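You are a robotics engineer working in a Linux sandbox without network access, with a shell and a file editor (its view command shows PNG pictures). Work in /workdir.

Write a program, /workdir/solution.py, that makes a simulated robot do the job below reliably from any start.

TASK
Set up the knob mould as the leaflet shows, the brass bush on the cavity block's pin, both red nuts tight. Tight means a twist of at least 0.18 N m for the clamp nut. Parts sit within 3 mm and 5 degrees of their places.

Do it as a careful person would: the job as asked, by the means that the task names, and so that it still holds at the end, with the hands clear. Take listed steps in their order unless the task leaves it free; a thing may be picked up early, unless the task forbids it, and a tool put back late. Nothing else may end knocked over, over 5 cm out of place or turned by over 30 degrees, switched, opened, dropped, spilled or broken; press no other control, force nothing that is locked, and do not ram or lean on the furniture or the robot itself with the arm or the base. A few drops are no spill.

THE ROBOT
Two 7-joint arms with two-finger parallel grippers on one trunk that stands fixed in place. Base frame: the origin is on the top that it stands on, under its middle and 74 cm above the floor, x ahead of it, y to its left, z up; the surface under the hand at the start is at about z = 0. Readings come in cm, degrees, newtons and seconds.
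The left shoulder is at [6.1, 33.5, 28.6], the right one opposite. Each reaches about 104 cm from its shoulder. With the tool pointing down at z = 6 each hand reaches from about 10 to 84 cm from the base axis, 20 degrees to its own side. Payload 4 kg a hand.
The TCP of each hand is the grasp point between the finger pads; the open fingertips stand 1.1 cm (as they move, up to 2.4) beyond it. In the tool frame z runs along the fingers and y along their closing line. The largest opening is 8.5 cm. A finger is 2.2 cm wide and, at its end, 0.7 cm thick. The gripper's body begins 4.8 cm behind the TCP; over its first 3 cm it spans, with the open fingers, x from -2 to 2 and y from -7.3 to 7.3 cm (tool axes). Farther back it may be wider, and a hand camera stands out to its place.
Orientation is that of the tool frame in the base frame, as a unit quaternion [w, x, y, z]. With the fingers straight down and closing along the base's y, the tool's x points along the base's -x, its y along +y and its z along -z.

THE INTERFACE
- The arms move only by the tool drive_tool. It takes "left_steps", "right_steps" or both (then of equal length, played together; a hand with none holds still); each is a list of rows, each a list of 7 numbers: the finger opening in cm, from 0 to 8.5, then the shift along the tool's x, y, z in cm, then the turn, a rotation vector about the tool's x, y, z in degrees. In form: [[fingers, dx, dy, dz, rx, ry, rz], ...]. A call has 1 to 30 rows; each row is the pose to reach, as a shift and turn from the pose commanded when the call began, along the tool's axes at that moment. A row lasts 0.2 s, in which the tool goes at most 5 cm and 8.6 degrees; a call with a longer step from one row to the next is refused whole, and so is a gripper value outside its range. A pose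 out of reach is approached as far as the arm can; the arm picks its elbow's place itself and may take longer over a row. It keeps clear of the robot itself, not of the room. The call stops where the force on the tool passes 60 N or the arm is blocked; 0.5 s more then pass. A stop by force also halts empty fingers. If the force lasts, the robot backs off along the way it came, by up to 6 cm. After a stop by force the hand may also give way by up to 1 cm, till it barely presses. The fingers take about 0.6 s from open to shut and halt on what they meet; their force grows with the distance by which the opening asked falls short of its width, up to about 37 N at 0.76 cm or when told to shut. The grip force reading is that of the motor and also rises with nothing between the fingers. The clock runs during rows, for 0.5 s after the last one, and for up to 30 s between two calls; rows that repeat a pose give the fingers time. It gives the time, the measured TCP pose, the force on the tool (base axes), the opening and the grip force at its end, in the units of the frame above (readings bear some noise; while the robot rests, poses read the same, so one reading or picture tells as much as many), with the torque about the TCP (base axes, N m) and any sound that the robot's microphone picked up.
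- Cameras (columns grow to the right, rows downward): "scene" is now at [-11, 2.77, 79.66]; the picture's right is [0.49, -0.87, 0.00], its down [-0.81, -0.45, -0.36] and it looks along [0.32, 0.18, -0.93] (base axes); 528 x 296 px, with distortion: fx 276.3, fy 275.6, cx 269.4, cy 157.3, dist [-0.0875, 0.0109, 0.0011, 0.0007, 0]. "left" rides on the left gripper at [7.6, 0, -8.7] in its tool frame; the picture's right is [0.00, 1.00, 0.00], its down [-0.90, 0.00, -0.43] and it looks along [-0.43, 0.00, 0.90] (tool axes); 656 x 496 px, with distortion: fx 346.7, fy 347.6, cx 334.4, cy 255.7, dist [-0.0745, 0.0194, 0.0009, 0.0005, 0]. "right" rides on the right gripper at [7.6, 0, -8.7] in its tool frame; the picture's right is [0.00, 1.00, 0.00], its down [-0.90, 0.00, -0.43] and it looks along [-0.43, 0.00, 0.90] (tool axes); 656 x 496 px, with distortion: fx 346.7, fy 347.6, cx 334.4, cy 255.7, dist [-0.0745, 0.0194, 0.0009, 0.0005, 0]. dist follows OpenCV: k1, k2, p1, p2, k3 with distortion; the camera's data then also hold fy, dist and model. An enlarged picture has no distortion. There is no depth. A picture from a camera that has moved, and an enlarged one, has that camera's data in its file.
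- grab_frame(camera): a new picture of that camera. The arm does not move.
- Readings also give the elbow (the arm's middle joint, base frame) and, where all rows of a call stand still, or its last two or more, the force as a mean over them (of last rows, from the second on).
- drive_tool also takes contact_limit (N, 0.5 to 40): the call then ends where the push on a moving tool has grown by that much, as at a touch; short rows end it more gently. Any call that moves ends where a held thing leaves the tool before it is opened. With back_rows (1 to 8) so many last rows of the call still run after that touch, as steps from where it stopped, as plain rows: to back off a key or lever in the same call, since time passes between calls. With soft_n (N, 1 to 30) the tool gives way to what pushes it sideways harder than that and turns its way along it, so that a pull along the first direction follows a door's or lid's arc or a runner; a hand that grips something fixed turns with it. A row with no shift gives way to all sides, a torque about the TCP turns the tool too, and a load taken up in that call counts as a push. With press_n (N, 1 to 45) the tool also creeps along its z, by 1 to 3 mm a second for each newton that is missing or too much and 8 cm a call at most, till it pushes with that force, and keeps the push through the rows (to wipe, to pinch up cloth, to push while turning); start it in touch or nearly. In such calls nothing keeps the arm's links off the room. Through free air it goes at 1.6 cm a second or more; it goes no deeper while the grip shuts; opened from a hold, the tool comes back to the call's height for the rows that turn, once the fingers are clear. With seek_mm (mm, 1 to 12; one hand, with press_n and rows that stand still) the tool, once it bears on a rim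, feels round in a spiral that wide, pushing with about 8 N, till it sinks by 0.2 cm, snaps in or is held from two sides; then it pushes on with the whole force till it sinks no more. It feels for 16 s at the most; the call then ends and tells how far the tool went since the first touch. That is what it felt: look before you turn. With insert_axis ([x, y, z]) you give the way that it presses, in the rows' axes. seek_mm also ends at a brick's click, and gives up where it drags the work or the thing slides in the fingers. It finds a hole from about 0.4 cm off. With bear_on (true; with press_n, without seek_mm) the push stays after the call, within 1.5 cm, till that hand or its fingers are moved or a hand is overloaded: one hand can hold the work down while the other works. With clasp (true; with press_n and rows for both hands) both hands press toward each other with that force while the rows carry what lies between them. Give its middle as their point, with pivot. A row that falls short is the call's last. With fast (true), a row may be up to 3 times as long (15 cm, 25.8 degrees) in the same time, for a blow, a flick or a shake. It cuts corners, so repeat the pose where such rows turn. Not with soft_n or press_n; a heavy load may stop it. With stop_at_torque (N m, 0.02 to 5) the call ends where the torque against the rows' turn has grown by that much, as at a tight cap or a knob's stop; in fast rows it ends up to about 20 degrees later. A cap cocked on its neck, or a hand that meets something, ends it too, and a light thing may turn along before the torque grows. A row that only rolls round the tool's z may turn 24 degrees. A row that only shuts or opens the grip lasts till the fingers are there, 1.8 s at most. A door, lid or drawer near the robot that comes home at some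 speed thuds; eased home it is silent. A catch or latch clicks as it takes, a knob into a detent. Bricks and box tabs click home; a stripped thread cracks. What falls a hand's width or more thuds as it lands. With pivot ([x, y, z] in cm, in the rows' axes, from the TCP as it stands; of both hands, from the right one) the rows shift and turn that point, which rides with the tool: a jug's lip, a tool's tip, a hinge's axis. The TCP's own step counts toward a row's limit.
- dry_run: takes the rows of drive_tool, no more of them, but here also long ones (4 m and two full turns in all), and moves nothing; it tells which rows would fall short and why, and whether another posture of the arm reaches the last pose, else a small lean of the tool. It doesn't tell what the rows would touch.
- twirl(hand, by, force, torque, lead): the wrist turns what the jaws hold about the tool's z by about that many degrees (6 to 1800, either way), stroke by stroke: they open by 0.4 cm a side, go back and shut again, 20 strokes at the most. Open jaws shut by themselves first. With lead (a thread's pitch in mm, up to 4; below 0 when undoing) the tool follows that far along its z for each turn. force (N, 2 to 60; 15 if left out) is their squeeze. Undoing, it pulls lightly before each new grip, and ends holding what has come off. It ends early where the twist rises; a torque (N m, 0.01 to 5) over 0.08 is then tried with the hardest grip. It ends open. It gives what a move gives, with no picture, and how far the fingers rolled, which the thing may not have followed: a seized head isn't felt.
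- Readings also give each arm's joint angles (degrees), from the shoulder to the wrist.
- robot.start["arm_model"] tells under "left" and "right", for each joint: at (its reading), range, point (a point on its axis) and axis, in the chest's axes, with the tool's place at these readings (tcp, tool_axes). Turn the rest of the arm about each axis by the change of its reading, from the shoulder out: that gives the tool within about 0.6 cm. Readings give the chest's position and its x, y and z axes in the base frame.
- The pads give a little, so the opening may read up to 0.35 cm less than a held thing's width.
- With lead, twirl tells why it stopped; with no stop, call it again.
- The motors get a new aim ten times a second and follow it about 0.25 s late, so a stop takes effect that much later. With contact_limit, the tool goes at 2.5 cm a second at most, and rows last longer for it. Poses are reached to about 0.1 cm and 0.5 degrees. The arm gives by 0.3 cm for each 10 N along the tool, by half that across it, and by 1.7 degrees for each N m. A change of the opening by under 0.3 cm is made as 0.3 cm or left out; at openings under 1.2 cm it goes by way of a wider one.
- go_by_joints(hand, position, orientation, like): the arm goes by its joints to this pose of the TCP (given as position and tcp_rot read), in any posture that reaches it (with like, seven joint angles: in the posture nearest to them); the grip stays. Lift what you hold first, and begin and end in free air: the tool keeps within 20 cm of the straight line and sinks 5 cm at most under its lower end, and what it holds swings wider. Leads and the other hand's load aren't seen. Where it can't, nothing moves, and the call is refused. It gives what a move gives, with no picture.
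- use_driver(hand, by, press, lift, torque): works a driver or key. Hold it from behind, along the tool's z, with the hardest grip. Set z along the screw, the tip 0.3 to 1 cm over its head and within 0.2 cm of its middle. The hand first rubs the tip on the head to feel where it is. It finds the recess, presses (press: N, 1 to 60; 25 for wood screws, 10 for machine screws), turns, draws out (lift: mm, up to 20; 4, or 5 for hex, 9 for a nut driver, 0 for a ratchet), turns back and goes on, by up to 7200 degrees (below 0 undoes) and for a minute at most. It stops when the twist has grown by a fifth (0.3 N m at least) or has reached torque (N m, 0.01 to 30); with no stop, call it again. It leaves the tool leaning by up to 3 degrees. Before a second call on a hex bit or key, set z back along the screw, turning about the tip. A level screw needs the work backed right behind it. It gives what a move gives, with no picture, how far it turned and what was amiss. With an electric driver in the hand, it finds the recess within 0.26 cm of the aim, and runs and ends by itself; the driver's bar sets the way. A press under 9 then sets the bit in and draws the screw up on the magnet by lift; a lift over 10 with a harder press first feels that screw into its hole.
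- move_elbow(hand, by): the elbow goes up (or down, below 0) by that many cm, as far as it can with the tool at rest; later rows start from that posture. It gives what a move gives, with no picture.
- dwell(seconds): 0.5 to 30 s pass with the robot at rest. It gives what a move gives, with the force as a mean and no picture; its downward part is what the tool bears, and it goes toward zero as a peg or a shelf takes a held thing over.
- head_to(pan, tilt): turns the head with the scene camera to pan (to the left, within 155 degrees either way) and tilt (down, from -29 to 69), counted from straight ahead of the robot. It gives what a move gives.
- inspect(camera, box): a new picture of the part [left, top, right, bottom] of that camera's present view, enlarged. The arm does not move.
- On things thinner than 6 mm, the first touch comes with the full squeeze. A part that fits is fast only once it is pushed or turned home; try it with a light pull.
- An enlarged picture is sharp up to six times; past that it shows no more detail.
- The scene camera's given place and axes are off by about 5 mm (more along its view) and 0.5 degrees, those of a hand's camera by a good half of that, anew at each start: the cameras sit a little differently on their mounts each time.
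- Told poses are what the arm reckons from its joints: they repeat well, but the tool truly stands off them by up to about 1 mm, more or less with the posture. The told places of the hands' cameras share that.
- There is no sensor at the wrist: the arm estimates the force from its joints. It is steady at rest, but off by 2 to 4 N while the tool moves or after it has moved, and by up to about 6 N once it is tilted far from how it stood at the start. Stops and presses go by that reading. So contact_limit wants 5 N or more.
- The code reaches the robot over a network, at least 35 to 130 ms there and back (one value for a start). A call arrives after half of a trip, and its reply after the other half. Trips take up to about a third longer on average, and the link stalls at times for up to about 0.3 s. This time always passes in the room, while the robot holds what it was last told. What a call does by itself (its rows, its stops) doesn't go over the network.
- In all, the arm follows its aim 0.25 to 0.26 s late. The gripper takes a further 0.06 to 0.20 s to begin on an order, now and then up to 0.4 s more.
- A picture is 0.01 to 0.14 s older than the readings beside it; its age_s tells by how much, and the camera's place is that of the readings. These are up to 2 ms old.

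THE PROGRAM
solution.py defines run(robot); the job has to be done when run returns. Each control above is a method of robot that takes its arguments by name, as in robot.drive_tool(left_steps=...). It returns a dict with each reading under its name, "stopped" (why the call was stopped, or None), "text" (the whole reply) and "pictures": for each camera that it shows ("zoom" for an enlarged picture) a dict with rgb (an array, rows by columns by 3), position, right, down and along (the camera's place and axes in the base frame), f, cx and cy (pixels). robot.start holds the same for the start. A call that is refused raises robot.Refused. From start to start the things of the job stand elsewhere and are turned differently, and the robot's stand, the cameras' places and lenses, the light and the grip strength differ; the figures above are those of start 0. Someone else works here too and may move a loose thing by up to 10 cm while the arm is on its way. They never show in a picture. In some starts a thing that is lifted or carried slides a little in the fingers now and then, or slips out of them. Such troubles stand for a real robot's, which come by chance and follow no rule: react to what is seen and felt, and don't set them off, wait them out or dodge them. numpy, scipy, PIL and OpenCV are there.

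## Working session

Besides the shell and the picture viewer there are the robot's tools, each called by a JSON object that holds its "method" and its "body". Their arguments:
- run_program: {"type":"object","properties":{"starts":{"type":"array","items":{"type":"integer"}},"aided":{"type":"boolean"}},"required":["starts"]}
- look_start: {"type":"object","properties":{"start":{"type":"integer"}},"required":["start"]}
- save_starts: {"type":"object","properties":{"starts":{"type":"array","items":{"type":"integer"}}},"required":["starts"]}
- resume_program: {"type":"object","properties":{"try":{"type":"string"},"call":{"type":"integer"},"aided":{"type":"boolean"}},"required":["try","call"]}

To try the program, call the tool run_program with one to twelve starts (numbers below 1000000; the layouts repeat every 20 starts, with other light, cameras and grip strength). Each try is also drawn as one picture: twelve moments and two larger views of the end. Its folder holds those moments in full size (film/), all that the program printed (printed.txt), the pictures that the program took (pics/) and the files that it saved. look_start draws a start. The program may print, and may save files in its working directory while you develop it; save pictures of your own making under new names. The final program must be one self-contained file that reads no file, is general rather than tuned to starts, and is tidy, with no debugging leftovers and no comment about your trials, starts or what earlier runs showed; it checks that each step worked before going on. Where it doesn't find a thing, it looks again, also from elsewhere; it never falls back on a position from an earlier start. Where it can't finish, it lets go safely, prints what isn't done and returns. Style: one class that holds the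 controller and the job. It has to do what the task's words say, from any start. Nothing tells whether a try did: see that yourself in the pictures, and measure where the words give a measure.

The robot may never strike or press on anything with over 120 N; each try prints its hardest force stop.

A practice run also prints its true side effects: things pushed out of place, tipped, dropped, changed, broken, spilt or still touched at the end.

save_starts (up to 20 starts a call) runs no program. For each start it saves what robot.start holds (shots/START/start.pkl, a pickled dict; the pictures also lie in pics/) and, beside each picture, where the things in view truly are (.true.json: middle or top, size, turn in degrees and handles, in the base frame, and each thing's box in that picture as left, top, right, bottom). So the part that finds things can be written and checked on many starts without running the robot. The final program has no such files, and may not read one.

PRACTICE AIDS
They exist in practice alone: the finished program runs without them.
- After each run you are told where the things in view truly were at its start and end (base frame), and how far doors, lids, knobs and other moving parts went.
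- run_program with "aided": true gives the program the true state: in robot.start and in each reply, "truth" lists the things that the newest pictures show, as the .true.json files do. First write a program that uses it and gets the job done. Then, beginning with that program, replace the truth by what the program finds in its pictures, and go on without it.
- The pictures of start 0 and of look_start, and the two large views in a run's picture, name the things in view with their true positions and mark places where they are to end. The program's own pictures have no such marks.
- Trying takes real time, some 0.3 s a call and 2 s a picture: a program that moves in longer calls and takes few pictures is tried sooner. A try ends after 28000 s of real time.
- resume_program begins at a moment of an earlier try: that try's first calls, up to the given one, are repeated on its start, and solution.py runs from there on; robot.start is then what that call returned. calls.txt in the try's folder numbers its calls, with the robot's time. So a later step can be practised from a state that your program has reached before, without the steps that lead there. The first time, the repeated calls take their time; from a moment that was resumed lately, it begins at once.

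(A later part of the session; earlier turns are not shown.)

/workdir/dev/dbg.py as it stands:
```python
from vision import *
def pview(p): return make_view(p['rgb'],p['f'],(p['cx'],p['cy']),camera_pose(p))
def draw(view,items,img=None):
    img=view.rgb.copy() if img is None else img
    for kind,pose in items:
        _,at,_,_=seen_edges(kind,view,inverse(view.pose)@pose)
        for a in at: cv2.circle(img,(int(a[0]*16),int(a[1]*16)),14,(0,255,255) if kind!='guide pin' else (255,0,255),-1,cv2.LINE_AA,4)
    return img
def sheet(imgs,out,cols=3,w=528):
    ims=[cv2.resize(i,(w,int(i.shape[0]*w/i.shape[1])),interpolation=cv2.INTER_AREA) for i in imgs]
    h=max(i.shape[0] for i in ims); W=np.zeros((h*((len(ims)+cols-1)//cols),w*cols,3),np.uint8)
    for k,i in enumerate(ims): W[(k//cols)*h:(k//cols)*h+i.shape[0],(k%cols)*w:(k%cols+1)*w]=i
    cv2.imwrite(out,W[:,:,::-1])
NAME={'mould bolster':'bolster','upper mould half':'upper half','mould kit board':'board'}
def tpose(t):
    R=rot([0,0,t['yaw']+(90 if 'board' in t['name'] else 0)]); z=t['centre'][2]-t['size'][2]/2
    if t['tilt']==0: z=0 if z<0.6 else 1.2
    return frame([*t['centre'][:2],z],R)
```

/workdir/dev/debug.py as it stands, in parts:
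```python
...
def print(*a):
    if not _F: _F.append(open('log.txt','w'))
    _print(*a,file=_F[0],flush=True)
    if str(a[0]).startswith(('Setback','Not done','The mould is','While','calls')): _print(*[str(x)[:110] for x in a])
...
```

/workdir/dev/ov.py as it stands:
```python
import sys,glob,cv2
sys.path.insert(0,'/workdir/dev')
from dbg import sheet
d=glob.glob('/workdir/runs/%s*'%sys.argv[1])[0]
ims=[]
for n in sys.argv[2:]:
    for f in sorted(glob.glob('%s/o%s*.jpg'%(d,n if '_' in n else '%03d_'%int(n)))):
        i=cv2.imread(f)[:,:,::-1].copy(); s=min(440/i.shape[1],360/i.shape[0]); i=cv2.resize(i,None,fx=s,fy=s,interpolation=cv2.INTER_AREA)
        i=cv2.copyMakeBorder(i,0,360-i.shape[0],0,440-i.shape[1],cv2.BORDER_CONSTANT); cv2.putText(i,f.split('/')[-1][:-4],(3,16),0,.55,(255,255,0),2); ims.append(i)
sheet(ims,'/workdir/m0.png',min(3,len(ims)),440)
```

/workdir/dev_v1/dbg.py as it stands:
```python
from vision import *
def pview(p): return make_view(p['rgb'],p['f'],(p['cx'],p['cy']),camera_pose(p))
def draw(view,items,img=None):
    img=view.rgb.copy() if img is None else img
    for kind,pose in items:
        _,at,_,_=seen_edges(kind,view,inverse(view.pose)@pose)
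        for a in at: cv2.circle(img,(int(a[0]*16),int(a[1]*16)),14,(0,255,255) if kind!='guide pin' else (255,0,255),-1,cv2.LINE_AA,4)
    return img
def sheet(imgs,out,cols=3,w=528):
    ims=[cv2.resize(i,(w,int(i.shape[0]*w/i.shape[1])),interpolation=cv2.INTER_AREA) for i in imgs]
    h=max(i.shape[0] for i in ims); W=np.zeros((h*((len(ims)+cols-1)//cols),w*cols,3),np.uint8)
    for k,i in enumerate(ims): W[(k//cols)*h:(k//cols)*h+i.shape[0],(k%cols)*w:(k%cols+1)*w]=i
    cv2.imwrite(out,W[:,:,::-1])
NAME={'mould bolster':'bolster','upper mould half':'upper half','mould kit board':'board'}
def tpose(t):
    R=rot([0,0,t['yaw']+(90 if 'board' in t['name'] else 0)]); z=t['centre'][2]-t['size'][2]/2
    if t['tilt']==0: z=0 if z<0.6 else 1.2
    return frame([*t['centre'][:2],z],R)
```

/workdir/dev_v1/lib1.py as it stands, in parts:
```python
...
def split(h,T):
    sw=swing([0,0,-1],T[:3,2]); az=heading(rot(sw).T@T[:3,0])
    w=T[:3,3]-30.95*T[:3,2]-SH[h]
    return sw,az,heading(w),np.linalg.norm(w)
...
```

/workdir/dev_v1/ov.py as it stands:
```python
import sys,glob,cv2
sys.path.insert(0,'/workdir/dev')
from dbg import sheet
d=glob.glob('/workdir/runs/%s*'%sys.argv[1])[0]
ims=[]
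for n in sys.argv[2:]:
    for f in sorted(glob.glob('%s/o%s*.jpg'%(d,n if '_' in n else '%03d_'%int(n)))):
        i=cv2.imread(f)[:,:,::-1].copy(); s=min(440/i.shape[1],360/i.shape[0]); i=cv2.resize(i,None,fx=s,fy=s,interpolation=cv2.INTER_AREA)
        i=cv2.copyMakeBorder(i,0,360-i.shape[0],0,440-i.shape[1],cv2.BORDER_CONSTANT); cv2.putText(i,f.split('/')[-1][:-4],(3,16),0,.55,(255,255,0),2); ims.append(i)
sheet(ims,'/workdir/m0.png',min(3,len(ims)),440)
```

```bash
cd /workdir; f(){ sed -n "/#$2 /,/#$3 /p" runs/018_start$1/log.txt | sed 's/  */ /g' | cut -c1-$4; }; echo 13; sed -n '/#45 /,$p' runs/018_start13/log.txt | head -12 | cut -c1-200; echo 4; f 4 106 132 140; grep -B3 -A1 'limit at 70' runs/018_start4/log.txt | cut -c1-150;  echo 0; f 0 107 131 140; f 0 216 266 130; echo 19; f 19 247 290 200 | grep -v dry; echo 14; grep dry runs/018_start14/log.txt | head -3 | cut -c1-200
```

```text
13
  #45 t66 l grip bolster 7.2 6
  #47 t68 l load bolster 0.88 d [-0.03 -0.03 -0.02] 0.2deg ERR [ 0.06  0.05 -0.07] tilt 6
  #50 t74 l load bolster 0.81 d [-0.02  0.01  0.39] 0.6deg ERR [ 0.06  0.07 -0.08] tilt 1
  #60 t90 l see bolster 1.06 at [36.04 -1.7   4.53] tilt 0.3 ERR [ 0.04  0.1  -0.07] tilt 0
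  #63 t93 l see bolster 1.05 at [35.93 -1.75  4.54] tilt 0.2 ERR [-0.07  0.05 -0.06] tilt 0
  #66 t97 l see bolster 1.02 at [35.89 -1.88  4.51] tilt 0.1 ERR [-0.11 -0.08 -0.09] tilt 0
  #69 t101 l see bolster 1.00 at [36.05 -1.84  4.49] tilt 0.4 ERR [ 0.05 -0.04 -0.11] tilt 0
  #69 t101 l cal True [-0.12 -0.04 -0.1  -0.11  0.12 -0.05] 0.017
   #70 dry: left hand would fall short: row 6 (row 6: the arm would meet the other arm; short by 2.0 cm and 3.0 degrees; another posture of the arm reaches the la
   #71 dry: left hand would fall short: row 6 (row 6: the arm would meet the other arm; short by 2.0 cm and 4.0 degrees; another posture of the arm reaches the la
   #72 dry: left hand would fall short: row 6 (row 6: the arm would meet the other arm; short by 2.0 cm and 2.0 degrees; another posture of the arm reaches the la
   #73 dry: left hand would fall short: row 7 (row 7: the arm would meet the other arm; short by 2.0 cm and 5.0 degrees; another posture of the arm reaches the la
4
 #106 t119 r see cavity block 1.00 at [15.36 9.17 2.27] tilt 34.9 ERR [ 0.16 -0.03 -0.03] tilt 35
 #110 t121 r see cavity block 1.00 at [15.33 9.14 2.27] tilt 34.9 ERR [ 0.13 -0.06 -0.03] tilt 35
 #114 t127 r grip cavity block 3.95 16
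 #116 t128 r load cavity block 0.79 d [ 0. -0.02 0.04] 0.2deg ERR [ 0.11 -0.03 -0.12] tilt 35
 #119 t133 r see bolster 1.01 at [23.78 9.83 4.59] tilt 0.0 ERR [-0.02 0.03 -0.01] tilt 0
 #120 t133 r load cavity block 0.77 d [-0. -0.02 -0.14] 0.2deg ERR [ 0.02 -0.05 -0. ] tilt 0
 #122 t134 r load cavity block 0.75 d [-0. 0.03 -0.03] 0.0deg ERR [-0.05 -0.12 -0.05] tilt 0
 #124 t137 r in cavity block 1.05 [0.2, 0.3, -0.9]
 #126 t143 r push cavity block 0.44 [0.2, -1.5, -0.3]
 #132 t148 r see bolster 1.07 at [23.82 9.81 4.59] tilt 0.0 ERR [ 0.02 0.01 -0.01] tilt 0
  #529 t631 r see cavity block 0.68 at [ -1.17 -72.8    2.23] tilt 32.5 ERR [-25.07 -82.5   -1.97] tilt 14
  #533 t636 r see cavity block 0.72 at [  0.87 -71.21   2.13] tilt 106.9 ERR [-23.03 -80.91  -2.07] tilt 14
  #537 t640 r see cavity block 0.79 at [  1.51 -70.79   2.  ] tilt 90.2 ERR [-22.39 -80.49  -2.2 ] tilt 14
   #542 stopped: stopped in row 1 (right hand): the force on the tool passed its limit at 70 N (the readings are from after the stop); the commanded p
Setback: the right arm was stopped: stopped in row 1 (right hand): the force on the tool passed its limit at 70 N (the readings are from after the sto
  #559 survey bo[23.8, 9.8]/1.00/t0 up[35.4, 35.2]/1.02/t0 sp[26.1, -17.0]/0.98/t0 cl[28.5, -1.6]/1.49/t0 cl[40.6, 17.3]/1.48/t0 br[21.0, -2.6]/0.99/t
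0
 #107 t124 l see cavity block 0.97 at [15.15 -8.72 2. ] tilt 21.3 ERR [-0.05 -0.02 -0.1 ] tilt 21
 #111 t126 l see cavity block 0.94 at [15.14 -8.68 2. ] tilt 21.3 ERR [-0.06 0.02 -0.1 ] tilt 21
 #115 t133 l grip cavity block 3.97 1
 #117 t134 l load cavity block 0.71 d [-0. 0.09 -0.06] 0.0deg ERR [-0.01 -0.07 -0.02] tilt 21
 #120 t137 l see bolster 0.94 at [24.97 16.02 4.6 ] tilt 0.0 ERR [-0.03 0.02 0. ] tilt 0
 #121 t137 l load cavity block 0.70 d [-0. -0.06 -0.07] 0.0deg ERR [ 0.01 -0.01 -0. ] tilt 0
 #123 t138 l load cavity block 0.58 d [ 0. -0.01 0.74] 0.7deg ERR [-0.24 -0.12 -0.18] tilt 1
 #125 t142 l in cavity block -0.11 [-2.4, -0.1, -0.2]
 #132 t148 l see bolster 0.95 at [24.99 15.98 4.6 ] tilt 0.0 ERR [-0.01 -0.02 0. ] tilt 0
 #132 t148 l seat cavity block 0.74 local [-0. -0. -0.1] 0.1deg ERR [-0.11 -0.02 -0.13] tilt 0
The cavity block is in place.
 #140 t162 r see brass bush 1.00 at [15.37 10.03 0.8 ] tilt 90.1 ERR [ 0.07 -0.07 0. ] tilt 90
 #144 t164 r see brass bush 0.69 at [16.44 9.24 1.03] tilt 67.1 ERR [ 9.54 -3.06 0.23] tilt 90
 #148 t169 r see brass bush 0.73 at [17.91 10.18 2.09] tilt 82.5 ERR [11.01 -2.12 1.29] tilt 90
 #153 t177 r see brass bush 0.73 at [18.02 9.75 0.86] tilt 94.5 ERR [11.12 -2.55 0.06] tilt 90
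Setback: the fingers have no room at the brass bush.
 #167 survey bo[25.0, 16.0]/1.00/t0 up[33.9, 28.0]/0.95/t0 sp[31.3, -18.0]/0.91/t0 cl[40.9, -0.0]/1.48/t0 cl[36.9, 17.4]/1.45/t0 br[6.9, 12.
 #171 t195 r see bolster 0.97 at [25.07 16.01 4.6 ] tilt 0.0 ERR [ 0.07 0.01 -0. ] tilt 0
 #172 t195 r see bolster 0.97 at [25.08 16. 4.6 ] tilt 0.0 ERR [ 0.08 -0. -0. ] tilt 0
 #172 t195 r seat brass bush 0.23 local [ 0. -0. 0.89] 0.1deg ERR [18.18 3.7 4.24] tilt 90
 #175 t198 r see bolster 0.96 at [25.07 16.02 4.6 ] tilt 0.0 ERR [ 0.07 0.02 -0. ] tilt 0
 #175 t198 r seat brass bush 0.09 local [ 0. -0. 0.95] 0.0deg ERR [18.17 3.72 4.3 ] tilt 90
 #179 t205 r see bolster 0.98 at [25.06 16.01 4.6 ] tilt 0.0 ERR [ 0.06 0.01 -0. ] tilt 0
 #179 t205 r seat brass bush 0.20 local [0. 0. 0.79] 0.1deg ERR [18.16 3.71 4.14] tilt 90
 #184 t211 r see brass bush 1.02 at [ 6.9 12.3 0.8] tilt 90.2 ERR [-0. 0. 0.] tilt 90
 #188 t213 r see brass bush 1.02 at [ 6.9 12.29 0.8 ] tilt 90.1 ERR [-0. -0.01 0. ] tilt 90
 #192 t218 r grip brass bush 1.57 0
 #194 t220 r load brass bush 0.94 d [0. 0.03 0.04] 0.0deg ERR [ 0.03 0. -0.02] tilt 90
 #197 t225 r load brass bush 0.82 d [-0. 0. -0.06] 0.0deg ERR [-0.01 0.01 0.03] tilt 90
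 #208 t240 r see brass bush 0.97 at [25.62 2.36 2. ] tilt 90.2 ERR [0.12 0.06 0. ] tilt 90
 #212 t242 r see brass bush 0.97 at [25.64 2.39 2. ] tilt 90.1 ERR [0.14 0.09 0. ] tilt 90
 #216 t248 r grip brass bush 1.59 45
 #218 t249 r load brass bush 0.72 d [ 0. -0.03 0.17] 0.1deg ERR [ 0.03 -0.05 -0.1 ] tilt 90
 #221 t256 r load brass bush 0.71 d [-0. -0.01 -0.09] 0.2deg ERR [-0.03 0.08 -0.02] tilt 3
 #231 t267 r see brass bush 1.03 at [29.4 0.27 1.95] tilt 0.2 ERR [ 0. -0.03 -0.05] tilt 0
 #235 t268 r see brass bush 1.01 at [29.4 0.32 1.95] tilt 0.3 ERR [-0. 0.02 -0.05] tilt 0
 #239 t273 r grip brass bush 1.59 0
 #241 t274 r load brass bush 0.83 d [-0. -0.1 0.14] 0.7deg ERR [ 0.05 -0.02 0.06] tilt 1
 #244 t277 r see bolster 1.00 at [25.07 16.01 4.6 ] tilt 0.0 ERR [ 0.07 0.01 -0. ] tilt 0
 #245 t277 r load brass bush 0.82 d [0. 0.11 0.05] 0.1deg ERR [ 0.06 -0.02 -0.03] tilt 0
 #246 stopped: stopped in row 1 (right hand): the held thing left the tool; the commanded pose is now the measured one
Setback: the right arm was stopped: stopped in row 1 (right hand): the held thing left the tool; the commanded pose is now the measured one.
 #260 survey bo[25.1, 16.0]/1.00/t0 up[33.9, 28.0]/0.95/t0 sp[31.3, -18.0]/0.92/t0 cl[40.9, -0.0]/1.47/t0 cl[36.9, 17.4]/1.45/t0 br[23.6, 23
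 #265 t296 r see bolster 0.96 at [25.07 15.99 4.6 ] tilt 0.0 ERR [ 0.07 -0.01 -0. ] tilt 0
 #266 t296 r see bolster 0.97 at [25.08 16. 4.6 ] tilt 0.0 ERR [ 0.08 -0. -0. ] tilt 0
 #266 t296 r seat brass bush 0.25 local [ 0. -0. 0.89] 0.1deg ERR [ 1.47 -7.8 3.04] tilt 90
 #269 t299 r see bolster 0.95 at [25.08 16. 4.6 ] tilt 0.0 ERR [ 0.08 0. -0. ] tilt 0
 #269 t299 r seat brass bush 0.07 local [0. 0. 0.97] 0.0deg ERR [ 1.48 -7.79 3.12] tilt 90
 #273 t305 r see bolster 0.99 at [25.07 16.01 4.6 ] tilt 0.0 ERR [ 0.07 0.01 -0. ] tilt 0
 #273 t305 r seat brass bush 0.29 local [ 0. -0. 0.78] 0.1deg ERR [ 1.47 -7.79 2.93] tilt 90
Setback: the fingers have no room at the brass bush.
 #288 survey bo[25.1, 16.0]/1.00/t0 up[33.9, 28.0]/0.95/t0 sp[31.3, -18.0]/0.89/t0 cl[40.9, -0.0]/1.48/t0 cl[36.9, 17.4]/1.45/t0 br[23.6, 23
 #292 t324 r see bolster 0.99 at [25.06 16.02 4.6 ] tilt 0.0 ERR [ 0.06 0.02 -0. ] tilt 0
 #293 t324 r see bolster 0.99 at [25.06 16.02 4.6 ] tilt 0.0 ERR [ 0.06 0.02 -0. ] tilt 0
 #293 t324 r seat brass bush 0.23 local [ 0. -0. 0.91] 0.1deg ERR [ 1.46 -7.78 3.06] tilt 90
 #296 t328 r see bolster 0.96 at [25.06 16.06 4.6 ] tilt 0.0 ERR [ 0.06 0.06 -0. ] tilt 0
 #296 t328 r seat brass bush 0.10 local [ 0. -0. 0.63] 0.0deg ERR [ 1.46 -7.74 2.78] tilt 90
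 #300 t334 r see bolster 0.98 at [25.06 16.03 4.6 ] tilt 0.0 ERR [ 0.06 0.03 -0. ] tilt 0
 #300 t334 r seat brass bush 0.15 local [0. 0. 0.79] 0.0deg ERR [ 1.46 -7.77 2.94] tilt 90
Setback: the fingers have no room at the brass bush.
 #315 survey bo[25.1, 16.0]/1.00/t0 up[33.9, 28.0]/0.94/t0 sp[31.3, -18.0]/0.89/t0 cl[40.9, -0.0]/1.48/t0 cl[36.9, 17.4]/1.45/t0 br[23.6, 23
 #319 t353 r see bolster 0.97 at [25.07 15.99 4.6 ] tilt 0.0 ERR [ 0.07 -0.01 -0. ] tilt 0
 #320 t353 r see bolster 0.97 at [25.06 15.98 4.6 ] tilt 0.0 ERR [ 0.06 -0.02 0. ] tilt 0
 #320 t353 r seat brass bush 0.22 local [ 0. -0. 0.92] 0.2deg ERR [ 1.46 -7.82 3.07] tilt 90
 #323 t357 r see bolster 0.96 at [25.07 16.02 4.6 ] tilt 0.0 ERR [0.07 0.02 0. ] tilt 0
 #323 t357 r seat brass bush 0.11 local [0. 0. 0.99] 0.0deg ERR [ 1.47 -7.77 3.14] tilt 90
 #327 t363 r see bolster 0.98 at [25.06 16.05 4.6 ] tilt 0.0 ERR [ 0.06 0.05 -0. ] tilt 0
 #327 t363 r seat brass bush 0.21 local [ 0. -0. 0.78] 0.0deg ERR [ 1.46 -7.75 2.92] tilt 90
Setback: the fingers have no room at the brass bush.
 #342 survey bo[25.1, 16.0]/1.00/t0 up[33.9, 28.0]/0.95/t0 sp[31.3, -18.0]/0.89/t0 cl[40.9, -0.0]/1.48/t0 cl[36.9, 17.4]/1.45/t0 br[23.6, 23
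 #346 t383 r see bolster 0.98 at [25.04 16. 4.6 ] tilt 0.0 ERR [0.04 0. 0. ] tilt 0
 #347 t383 r see bolster 0.98 at [25.03 16. 4.61] tilt 0.0 ERR [0.03 0. 0.01] tilt 0
 #347 t383 r seat brass bush 0.24 local [ 0. -0. 0.89] 0.2deg ERR [ 1.43 -7.8 3.05] tilt 90
 #350 t386 r see bolster 0.97 at [25.07 16.01 4.6 ] tilt 0.0 ERR [0.07 0.01 0. ] tilt 0
 #350 t386 r seat brass bush 0.10 local [ 0. -0. 0.97] 0.1deg ERR [ 1.47 -7.79 3.12] tilt 90
 #354 t392 r see bolster 0.99 at [25.06 16.05 4.61] tilt 0.0 ERR [0.06 0.05 0.01] tilt 0
 #354 t392 r seat brass bush 0.24 local [ 0. -0. 0.8] 0.0deg ERR [ 1.46 -7.75 2.95] tilt 90
Setback: the fingers have no room at the brass bush.
 #368 survey bo[25.1, 16.1]/1.00/t0 up[33.9, 28.0]/0.95/t0 sp[31.3, -18.0]/0.88/t0 cl[40.9, -0.0]/1.47/t0 cl[36.9, 17.4]/1.45/t0 br[23.6, 23
 #371 t410 r see bolster 0.98 at [25.05 16.01 4.61] tilt 0.0 ERR [0.05 0.01 0.01] tilt 0
 #372 t410 r see bolster 0.98 at [25.05 16.01 4.61] tilt 0.0 ERR [0.05 0.01 0.01] tilt 0
 #372 t410 r seat brass bush 0.25 local [ 0. -0. 0.88] 0.2deg ERR [ 1.45 -7.79 3.04] tilt 90
 #375 t413 r see bolster 0.97 at [25.07 16.01 4.61] tilt 0.0 ERR [0.07 0.01 0.01] tilt 0
 #375 t413 r seat brass bush 0.11 local [-0. -0. 0.63] 0.0deg ERR [ 1.47 -7.78 2.79] tilt 90
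 #379 t419 r see bolster 0.98 at [25.07 16.05 4.6 ] tilt 0.0 ERR [0.07 0.05 0. ] tilt 0
 #379 t419 r seat brass bush 0.26 local [-0. -0. 0.79] 0.1deg ERR [ 1.47 -7.75 2.94] tilt 90
Setback: the fingers have no room at the brass bush.
 #394 survey bo[25.1, 16.0]/1.00/t0 up[33.9, 28.0]/0.95/t0 sp[31.3, -18.0]/0.90/t0 cl[40.9, -0.0]/1.48/t0 cl[36.9, 17.4]/1.44/t0 br[23.6, 23
 #398 t439 r see bolster 0.98 at [25.04 16.04 4.6 ] tilt 0.0 ERR [0.04 0.04 0. ] tilt 0
 #399 t439 r see bolster 0.98 at [25.04 16.03 4.6 ] tilt 0.0 ERR [0.04 0.03 0. ] tilt 0
 #399 t439 r seat brass bush 0.21 local [-0. -0. 0.9] 0.1deg ERR [ 1.44 -7.77 3.06] tilt 90
 #402 t442 r see bolster 0.95 at [25.06 16.01 4.6 ] tilt 0.0 ERR [0.06 0.01 0. ] tilt 0
 #402 t442 r seat brass bush 0.08 local [-0. -0. 0.62] 0.1deg ERR [ 1.46 -7.79 2.77] tilt 90
 #406 t448 r see bolster 0.98 at [25.07 16.04 4.6 ] tilt 0.0 ERR [0.07 0.04 0. ] tilt 0
 #406 t448 r seat brass bush 0.19 local [ 0. -0. 0.77] 0.1deg ERR [ 1.47 -7.76 2.92] tilt 90
Setback: the fingers have no room at the brass bush.
 #420 survey bo[25.1, 16.0]/1.00/t0 up[33.9, 28.0]/0.95/t0 sp[31.3, -18.0]/0.90/t0 cl[40.9, -0.0]/1.48/t0 cl[36.9, 17.4]/1.45/t0 br[23.6, 23
 #423 t467 r see bolster 0.97 at [25.05 16.01 4.6 ] tilt 0.0 ERR [0.05 0.01 0. ] tilt 0
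 #424 t467 r see bolster 0.96 at [25.04 16.02 4.61] tilt 0.0 ERR [0.04 0.02 0.01] tilt 0
 #424 t467 r seat brass bush 0.23 local [ 0. -0. 0.89] 0.1deg ERR [ 1.44 -7.78 3.05] tilt 90
 #427 t470 r see bolster 0.97 at [25.06 16.01 4.6 ] tilt 0.0 ERR [0.06 0.01 0. ] tilt 0
 #427 t470 r seat brass bush 0.06 local [ 0. -0. 0.62] 0.1deg ERR [ 1.46 -7.79 2.77] tilt 90
 #431 t476 r see bolster 0.99 at [25.05 16.04 4.6 ] tilt 0.0 ERR [0.05 0.04 0. ] tilt 0
 #431 t476 r seat brass bush 0.25 local [0. 0. 0.77] 0.0deg ERR [ 1.45 -7.76 2.92] tilt 90
Setback: the fingers have no room at the brass bush.
 #446 survey bo[25.1, 16.0]/1.00/t0 up[33.9, 28.0]/0.95/t0 sp[31.3, -18.0]/0.90/t0 cl[40.9, -0.0]/1.48/t0 cl[36.9, 17.4]/1.45/t0 br[23.6, 23
 #449 t495 r see bolster 0.98 at [25.04 16.02 4.6 ] tilt 0.0 ERR [0.04 0.02 0. ] tilt 0
 #450 t495 r see bolster 0.98 at [25.04 16.03 4.6 ] tilt 0.1 ERR [0.04 0.03 0. ] tilt 0
 #450 t495 r seat brass bush 0.26 local [0. 0. 0.89] 0.0deg ERR [ 1.44 -7.77 3.04] tilt 90
 #453 t498 r see bolster 0.96 at [25.05 16.02 4.6 ] tilt 0.1 ERR [0.05 0.02 0. ] tilt 0
 #453 t498 r seat brass bush 0.08 local [-0. -0. 0.97] 0.1deg ERR [ 1.45 -7.78 3.12] tilt 90
 #457 t505 r see bolster 0.98 at [25.05 16.05 4.6 ] tilt 0.1 ERR [0.05 0.05 0. ] tilt 0
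 #457 t505 r seat brass bush 0.25 local [0. 0. 0.79] 0.1deg ERR [ 1.45 -7.75 2.95] tilt 90
Setback: the fingers have no room at the brass bush.
 #471 survey bo[25.0, 16.1]/1.00/t0 up[33.9, 28.0]/0.94/t0 sp[31.3, -18.0]/0.89/t0 cl[40.9, -0.0]/1.48/t0 cl[36.9, 17.4]/1.45/t0 br[23.6, 23
 #474 t524 r see bolster 0.99 at [25.05 16.01 4.6 ] tilt 0.1 ERR [ 0.05 0.01 -0. ] tilt 0
 #475 t524 r see bolster 0.98 at [25.05 16.01 4.6 ] tilt 0.1 ERR [ 0.05 0.01 -0. ] tilt 0
 #475 t524 r seat brass bush 0.22 local [ 0. -0. 0.89] 0.1deg ERR [ 1.45 -7.79 3.03] tilt 90
 #478 t527 r see bolster 0.96 at [25.05 16.05 4.6 ] tilt 0.1 ERR [ 0.05 0.05 -0. ] tilt 0
 #478 t527 r seat brass bush 0.10 local [ 0. -0. 0.97] 0.1deg ERR [ 1.45 -7.75 3.12] tilt 90
 #482 t533 r see bolster 0.99 at [25.05 16. 4.6 ] tilt 0.1 ERR [ 0.05 -0. -0. ] tilt 0
 #482 t533 r seat brass bush 0.16 local [0. 0. 0.76] 0.1deg ERR [ 1.45 -7.8 2.91] tilt 90
Setback: the fingers have no room at the brass bush.
 #496 survey bo[25.1, 16.0]/1.00/t0 up[33.9, 28.0]/0.95/t0 sp[31.3, -18.0]/0.89/t0 cl[40.9, -0.0]/1.48/t0 cl[36.9, 17.4]/1.45/t0 br[23.6, 23
 #500 t553 r see bolster 0.97 at [25.05 16.01 4.6 ] tilt 0.1 ERR [ 0.05 0.01 -0. ] tilt 0
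 #501 t553 r see bolster 0.98 at [25.05 16.01 4.6 ] tilt 0.1 ERR [ 0.05 0.01 -0. ] tilt 0
 #501 t553 r seat brass bush 0.25 local [ 0. -0. 0.91] 0.1deg ERR [ 1.45 -7.79 3.06] tilt 90
 #504 t556 r see bolster 0.96 at [25.06 16.01 4.6 ] tilt 0.1 ERR [ 0.06 0.01 -0. ] tilt 0
 #504 t556 r seat brass bush 0.10 local [-0. -0. 0.62] 0.0deg ERR [ 1.46 -7.79 2.77] tilt 90
 #508 t562 r see bolster 0.98 at [25.06 16.03 4.6 ] tilt 0.1 ERR [ 0.06 0.03 -0. ] tilt 0
 #508 t562 r seat brass bush 0.26 local [ 0. -0. 0.78] 0.1deg ERR [ 1.46 -7.77 2.93] tilt 90
Setback: the fingers have no room at the brass bush.
 #522 survey bo[25.1, 16.0]/1.00/t0 up[33.9, 28.0]/0.95/t0 sp[31.3, -18.0]/0.89/t0 cl[40.9, -0.0]/1.48/t0 cl[36.9, 17.4]/1.45/t0 br[23.6, 23
 #525 t582 r see bolster 0.98 at [25.08 16.01 4.6 ] tilt 0.1 ERR [0.08 0.01 0. ] tilt 0
 #526 t582 r see bolster 0.98 at [25.07 16.02 4.6 ] tilt 0.1 ERR [0.07 0.02 0. ] tilt 0
 #526 t582 r seat brass bush 0.24 local [ 0. -0. 0.9] 0.1deg ERR [ 1.47 -7.78 3.05] tilt 90
 #529 t585 r see bolster 0.97 at [25.04 16.01 4.6 ] tilt 0.1 ERR [0.04 0.01 0. ] tilt 0
 #529 t585 r seat brass bush 0.08 local [ 0. -0. 0.64] 0.0deg ERR [ 1.43 -7.79 2.79] tilt 90
 #533 t591 r see bolster 0.99 at [25.06 16.05 4.6 ] tilt 0.1 ERR [ 0.06 0.05 -0. ] tilt 0
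 #533 t591 r seat brass bush 0.25 local [ 0. -0. 0.77] 0.1deg ERR [ 1.46 -7.75 2.92] tilt 90
Setback: the fingers have no room at the brass bush.
 #548 survey bo[25.1, 16.1]/1.00/t0 up[33.9, 28.0]/0.95/t0 sp[31.3, -18.0]/0.89/t0 cl[40.9, -0.0]/1.48/t0 cl[36.9, 17.4]/1.45/t0 br[23.6, 23
 #551 t612 r see bolster 0.98 at [25.04 16.01 4.6 ] tilt 0.1 ERR [ 0.04 0.01 -0. ] tilt 0
 #552 t612 r see bolster 0.98 at [25.04 16.01 4.6 ] tilt 0.1 ERR [0.04 0.01 0. ] tilt 0
 #552 t612 r seat brass bush 0.22 local [-0. -0. 0.89] 0.2deg ERR [ 1.44 -7.79 3.04] tilt 90
 #555 t615 r see bolster 0.96 at [25.05 16. 4.6 ] tilt 0.1 ERR [ 0.05 0. -0. ] tilt 0
 #555 t615 r seat brass bush 0.10 local [0. 0. 0.97] 0.1deg ERR [ 1.45 -7.8 3.12] tilt 90
 #559 t621 r see bolster 0.98 at [25.06 16.05 4.6 ] tilt 0.1 ERR [ 0.06 0.05 -0. ] tilt 0
 #559 t621 r seat brass bush 0.26 local [0. 0. 0.78] 0.1deg ERR [ 1.46 -7.75 2.93] tilt 90
Setback: the fingers have no room at the brass bush.
Not done: brass bush, upper half, sprue bush, clamp nut, clamp nut.
calls 562 pics 224 cpu 118
 #216 t248 r grip brass bush 1.59 45
 #218 t249 r load brass bush 0.72 d [ 0. -0.03 0.17] 0.1deg ERR [ 0.03 -0.05 -0.1 ] tilt 90
 #221 t256 r load brass bush 0.71 d [-0. -0.01 -0.09] 0.2deg ERR [-0.03 0.08 -0.02] tilt 3
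 #231 t267 r see brass bush 1.03 at [29.4 0.27 1.95] tilt 0.2 ERR [ 0. -0.03 -0.05] tilt 0
 #235 t268 r see brass bush 1.01 at [29.4 0.32 1.95] tilt 0.3 ERR [-0. 0.02 -0.05] tilt 0
 #239 t273 r grip brass bush 1.59 0
 #241 t274 r load brass bush 0.83 d [-0. -0.1 0.14] 0.7deg ERR [ 0.05 -0.02 0.06] tilt 1
 #244 t277 r see bolster 1.00 at [25.07 16.01 4.6 ] tilt 0.0 ERR [ 0.07 0.01 -0. ] tilt 0
 #245 t277 r load brass bush 0.82 d [0. 0.11 0.05] 0.1deg ERR [ 0.06 -0.02 -0.03] tilt 0
 #246 stopped: stopped in row 1 (right hand): the held thing left the tool; the commanded pose is now the measured one
Setback: the right arm was stopped: stopped in row 1 (right hand): the held thing left the tool; the commanded pose is now the mea
 #260 survey bo[25.1, 16.0]/1.00/t0 up[33.9, 28.0]/0.95/t0 sp[31.3, -18.0]/0.92/t0 cl[40.9, -0.0]/1.47/t0 cl[36.9, 17.4]/1.45/t0 b
 #265 t296 r see bolster 0.96 at [25.07 15.99 4.6 ] tilt 0.0 ERR [ 0.07 -0.01 -0. ] tilt 0
 #266 t296 r see bolster 0.97 at [25.08 16. 4.6 ] tilt 0.0 ERR [ 0.08 -0. -0. ] tilt 0
19
14
```

```bash
cd /workdir; python3 - <<'EOF'
import cv2,glob
ims=[]
for s,k in ((14,1),(0,-1),(4,-1),(13,-1)):
    fs=sorted(glob.glob('runs/018_start%d/film/*'%s)); 
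    if s==14: print([f.split('/')[-1] for f in fs])
    ims.append(cv2.imread('runs/018_start%d/film.png'%s)[620:980,0:640])
import numpy as np
cv2.imwrite('m0.png',np.vstack([np.hstack(ims[:2]),np.hstack(ims[2:])]))
EOF
```

```text
['00_0s.png', '01_17s.png', '02_42s.png', '03_59s.png', '04_80s.png', '05_91s.png', '06_113s.png', '07_135s.png', '08_145s.png', '09_168s.png', '10_178s.png', '11_190s.png']
```

View /workdir/m0.png

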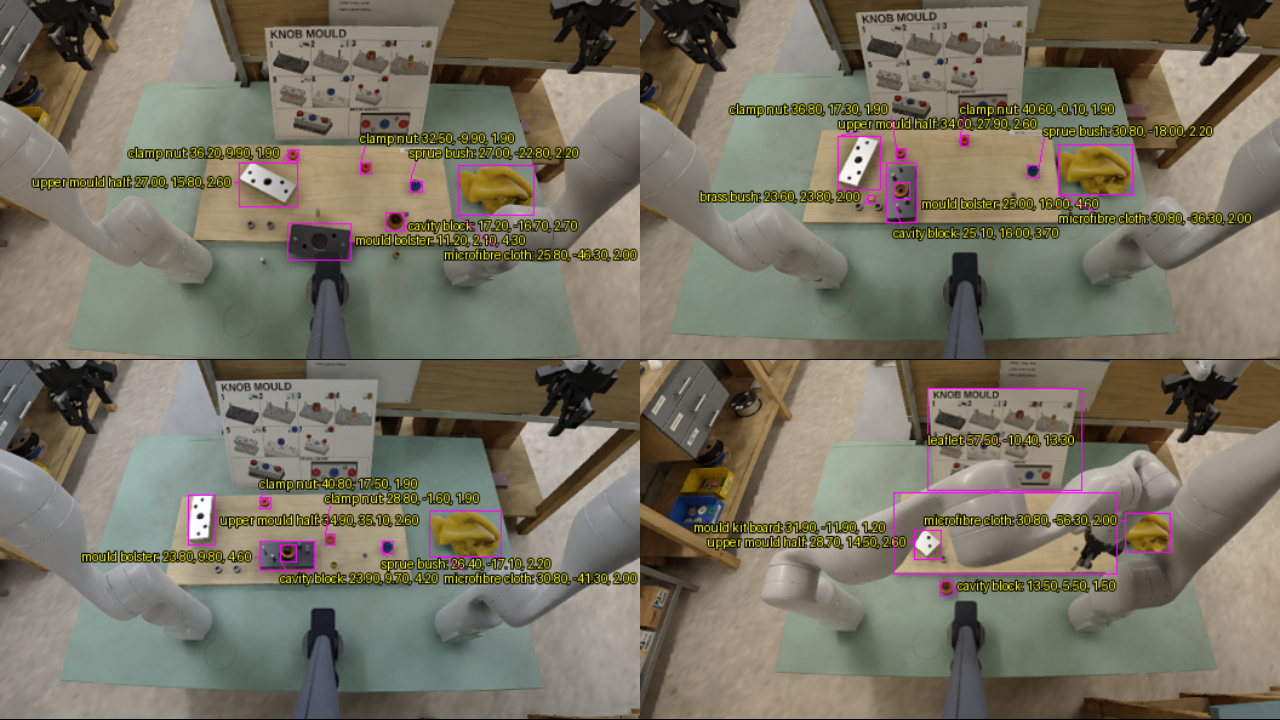

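```bash
cd /workdir; sed -n '/#73 /,$p' runs/018_start13/log.txt | sed 's/  */ /g' | cut -c1-170 | awk '{k=$0; gsub(/[0-9.#-]/,"",k); if (k!=p) print; p=k}' | head -12; sed -n '96,106p' runs/018_start13/calls.txt; grep -A8 '#253' runs/018_start19/log.txt | sed 's/  */ /g' | cut -c1-140; grep -B3 '#253' runs/018_start19/log.txt | sed 's/  */ /g'| cut -c1-140; grep -c dry runs/018_start14/log.txt
```

```text
 #73 dry: left hand would fall short: row 7 (row 7: the arm would meet the other arm; short by 2.0 cm and 5.0 degrees; another posture of the arm reaches the la
 #77 dry: left hand would fall short: row 14, 15, 16 (row 14: the arm would meet the other arm; short by 1.8 cm and 11.0 degrees; no clear posture reaches the l
 #82 t107 l see guide pin 1.01 at [ 18.83 -31.02 3.14] tilt 0.5 ERR [ 0.03 -0.02 -0.06] tilt 0
 #83 dry: left hand would fall short: row 4 (row 4: the arm would meet the other arm; short by 0.2 cm and 4.0 degrees; another posture of the arm reaches the la
Setback: the left arm fell short.
While clearing away: the left arm fell short.
Not done: guide pin, guide pin, cavity block, brass bush, upper half, sprue bush, clamp nut, clamp nut.
calls 119 pics 22 cpu 16
96 114.6 s drive_tool
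97 115.5 s drive_tool
98 116.3 s drive_tool
99 117.1 s drive_tool
100 117.9 s drive_tool
101 118.7 s drive_tool
102 119.5 s drive_tool
103 120.4 s drive_tool
104 121.2 s drive_tool
105 122.0 s drive_tool
106 123.0 s drive_tool
 #253 stopped: stopped in row 3 (left hand): the held thing left the tool; the commanded pose is now the measured one
Setback: the left arm was stopped: stopped in row 3 (left hand): the held thing left the tool; the commanded pose is now the measured one.
 #267 survey bo[31.0, -8.9]/1.00/t0 sp[30.8, -33.7]/0.96/t0 cl[27.8, -20.1]/1.47/t0 cl[36.9, -0.9]/1.47/t0
 #270 t287 l see bolster 1.00 at [30.97 -8.87 4.6 ] tilt 0.0 ERR [-0.03 0.03 -0. ] tilt 0
Setback: the upper half has slipped.
 #286 survey bo[31.0, -8.9]/1.00/t0 up[32.4, 15.1]/0.95/t0 sp[30.8, -33.7]/0.94/t0 cl[27.8, -20.1]/1.47/t0 cl[36.9, -0.9]/1.47/t0
 #289 t303 r see bolster 1.06 at [30.99 -8.98 4.6 ] tilt 0.0 ERR [-0.01 -0.08 -0. ] tilt 0
 #290 t303 r see bolster 1.07 at [30.98 -8.98 4.6 ] tilt 0.0 ERR [-0.02 -0.08 -0. ] tilt 0
 #290 t303 r seat upper half 0.04 local [-0. -0. 0.1] 0.0deg ERR [ -1.42 -24.08 2.29] tilt 0
 #244 t266 l see upper half 1.04 at [32.56 15.08 2.64] tilt 0.2 ERR [-0.04 -0.02 0.04] tilt 0
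 #248 t268 l see upper half 1.00 at [32.59 15.08 2.62] tilt 0.1 ERR [-0.01 -0.02 0.02] tilt 0
 #252 t274 l grip upper half 5.6 0
 #253 stopped: stopped in row 3 (left hand): the held thing left the tool; the commanded pose is now the measured one
0
```

```bash
cd /workdir; python3 - <<'EOF'
import cv2,glob,numpy as np
fs=sorted(glob.glob('runs/018_start14/pics/*right*.png')+glob.glob('runs/018_start14/pics/*zoom*.png')); print(len(fs),fs[9:14])
EOF
python3 dev/ov.py 018_start14 22 29 33; cp m0.png m1.png; python3 dev/ov.py 018_start4 122 132_seat 533; python3 -c "
import cv2,numpy as np
cv2.imwrite('/workdir/m0.png',np.vstack([cv2.imread('/workdir/m1.png'),cv2.imread('/workdir/m0.png')]))"
```

```text
131 ['runs/018_start14/pics/018_zoom.png', 'runs/018_start14/pics/026_zoom.png', 'runs/018_start14/pics/029_zoom.png', 'runs/018_start14/pics/034_zoom.png', 'runs/018_start14/pics/039_zoom.png']
```

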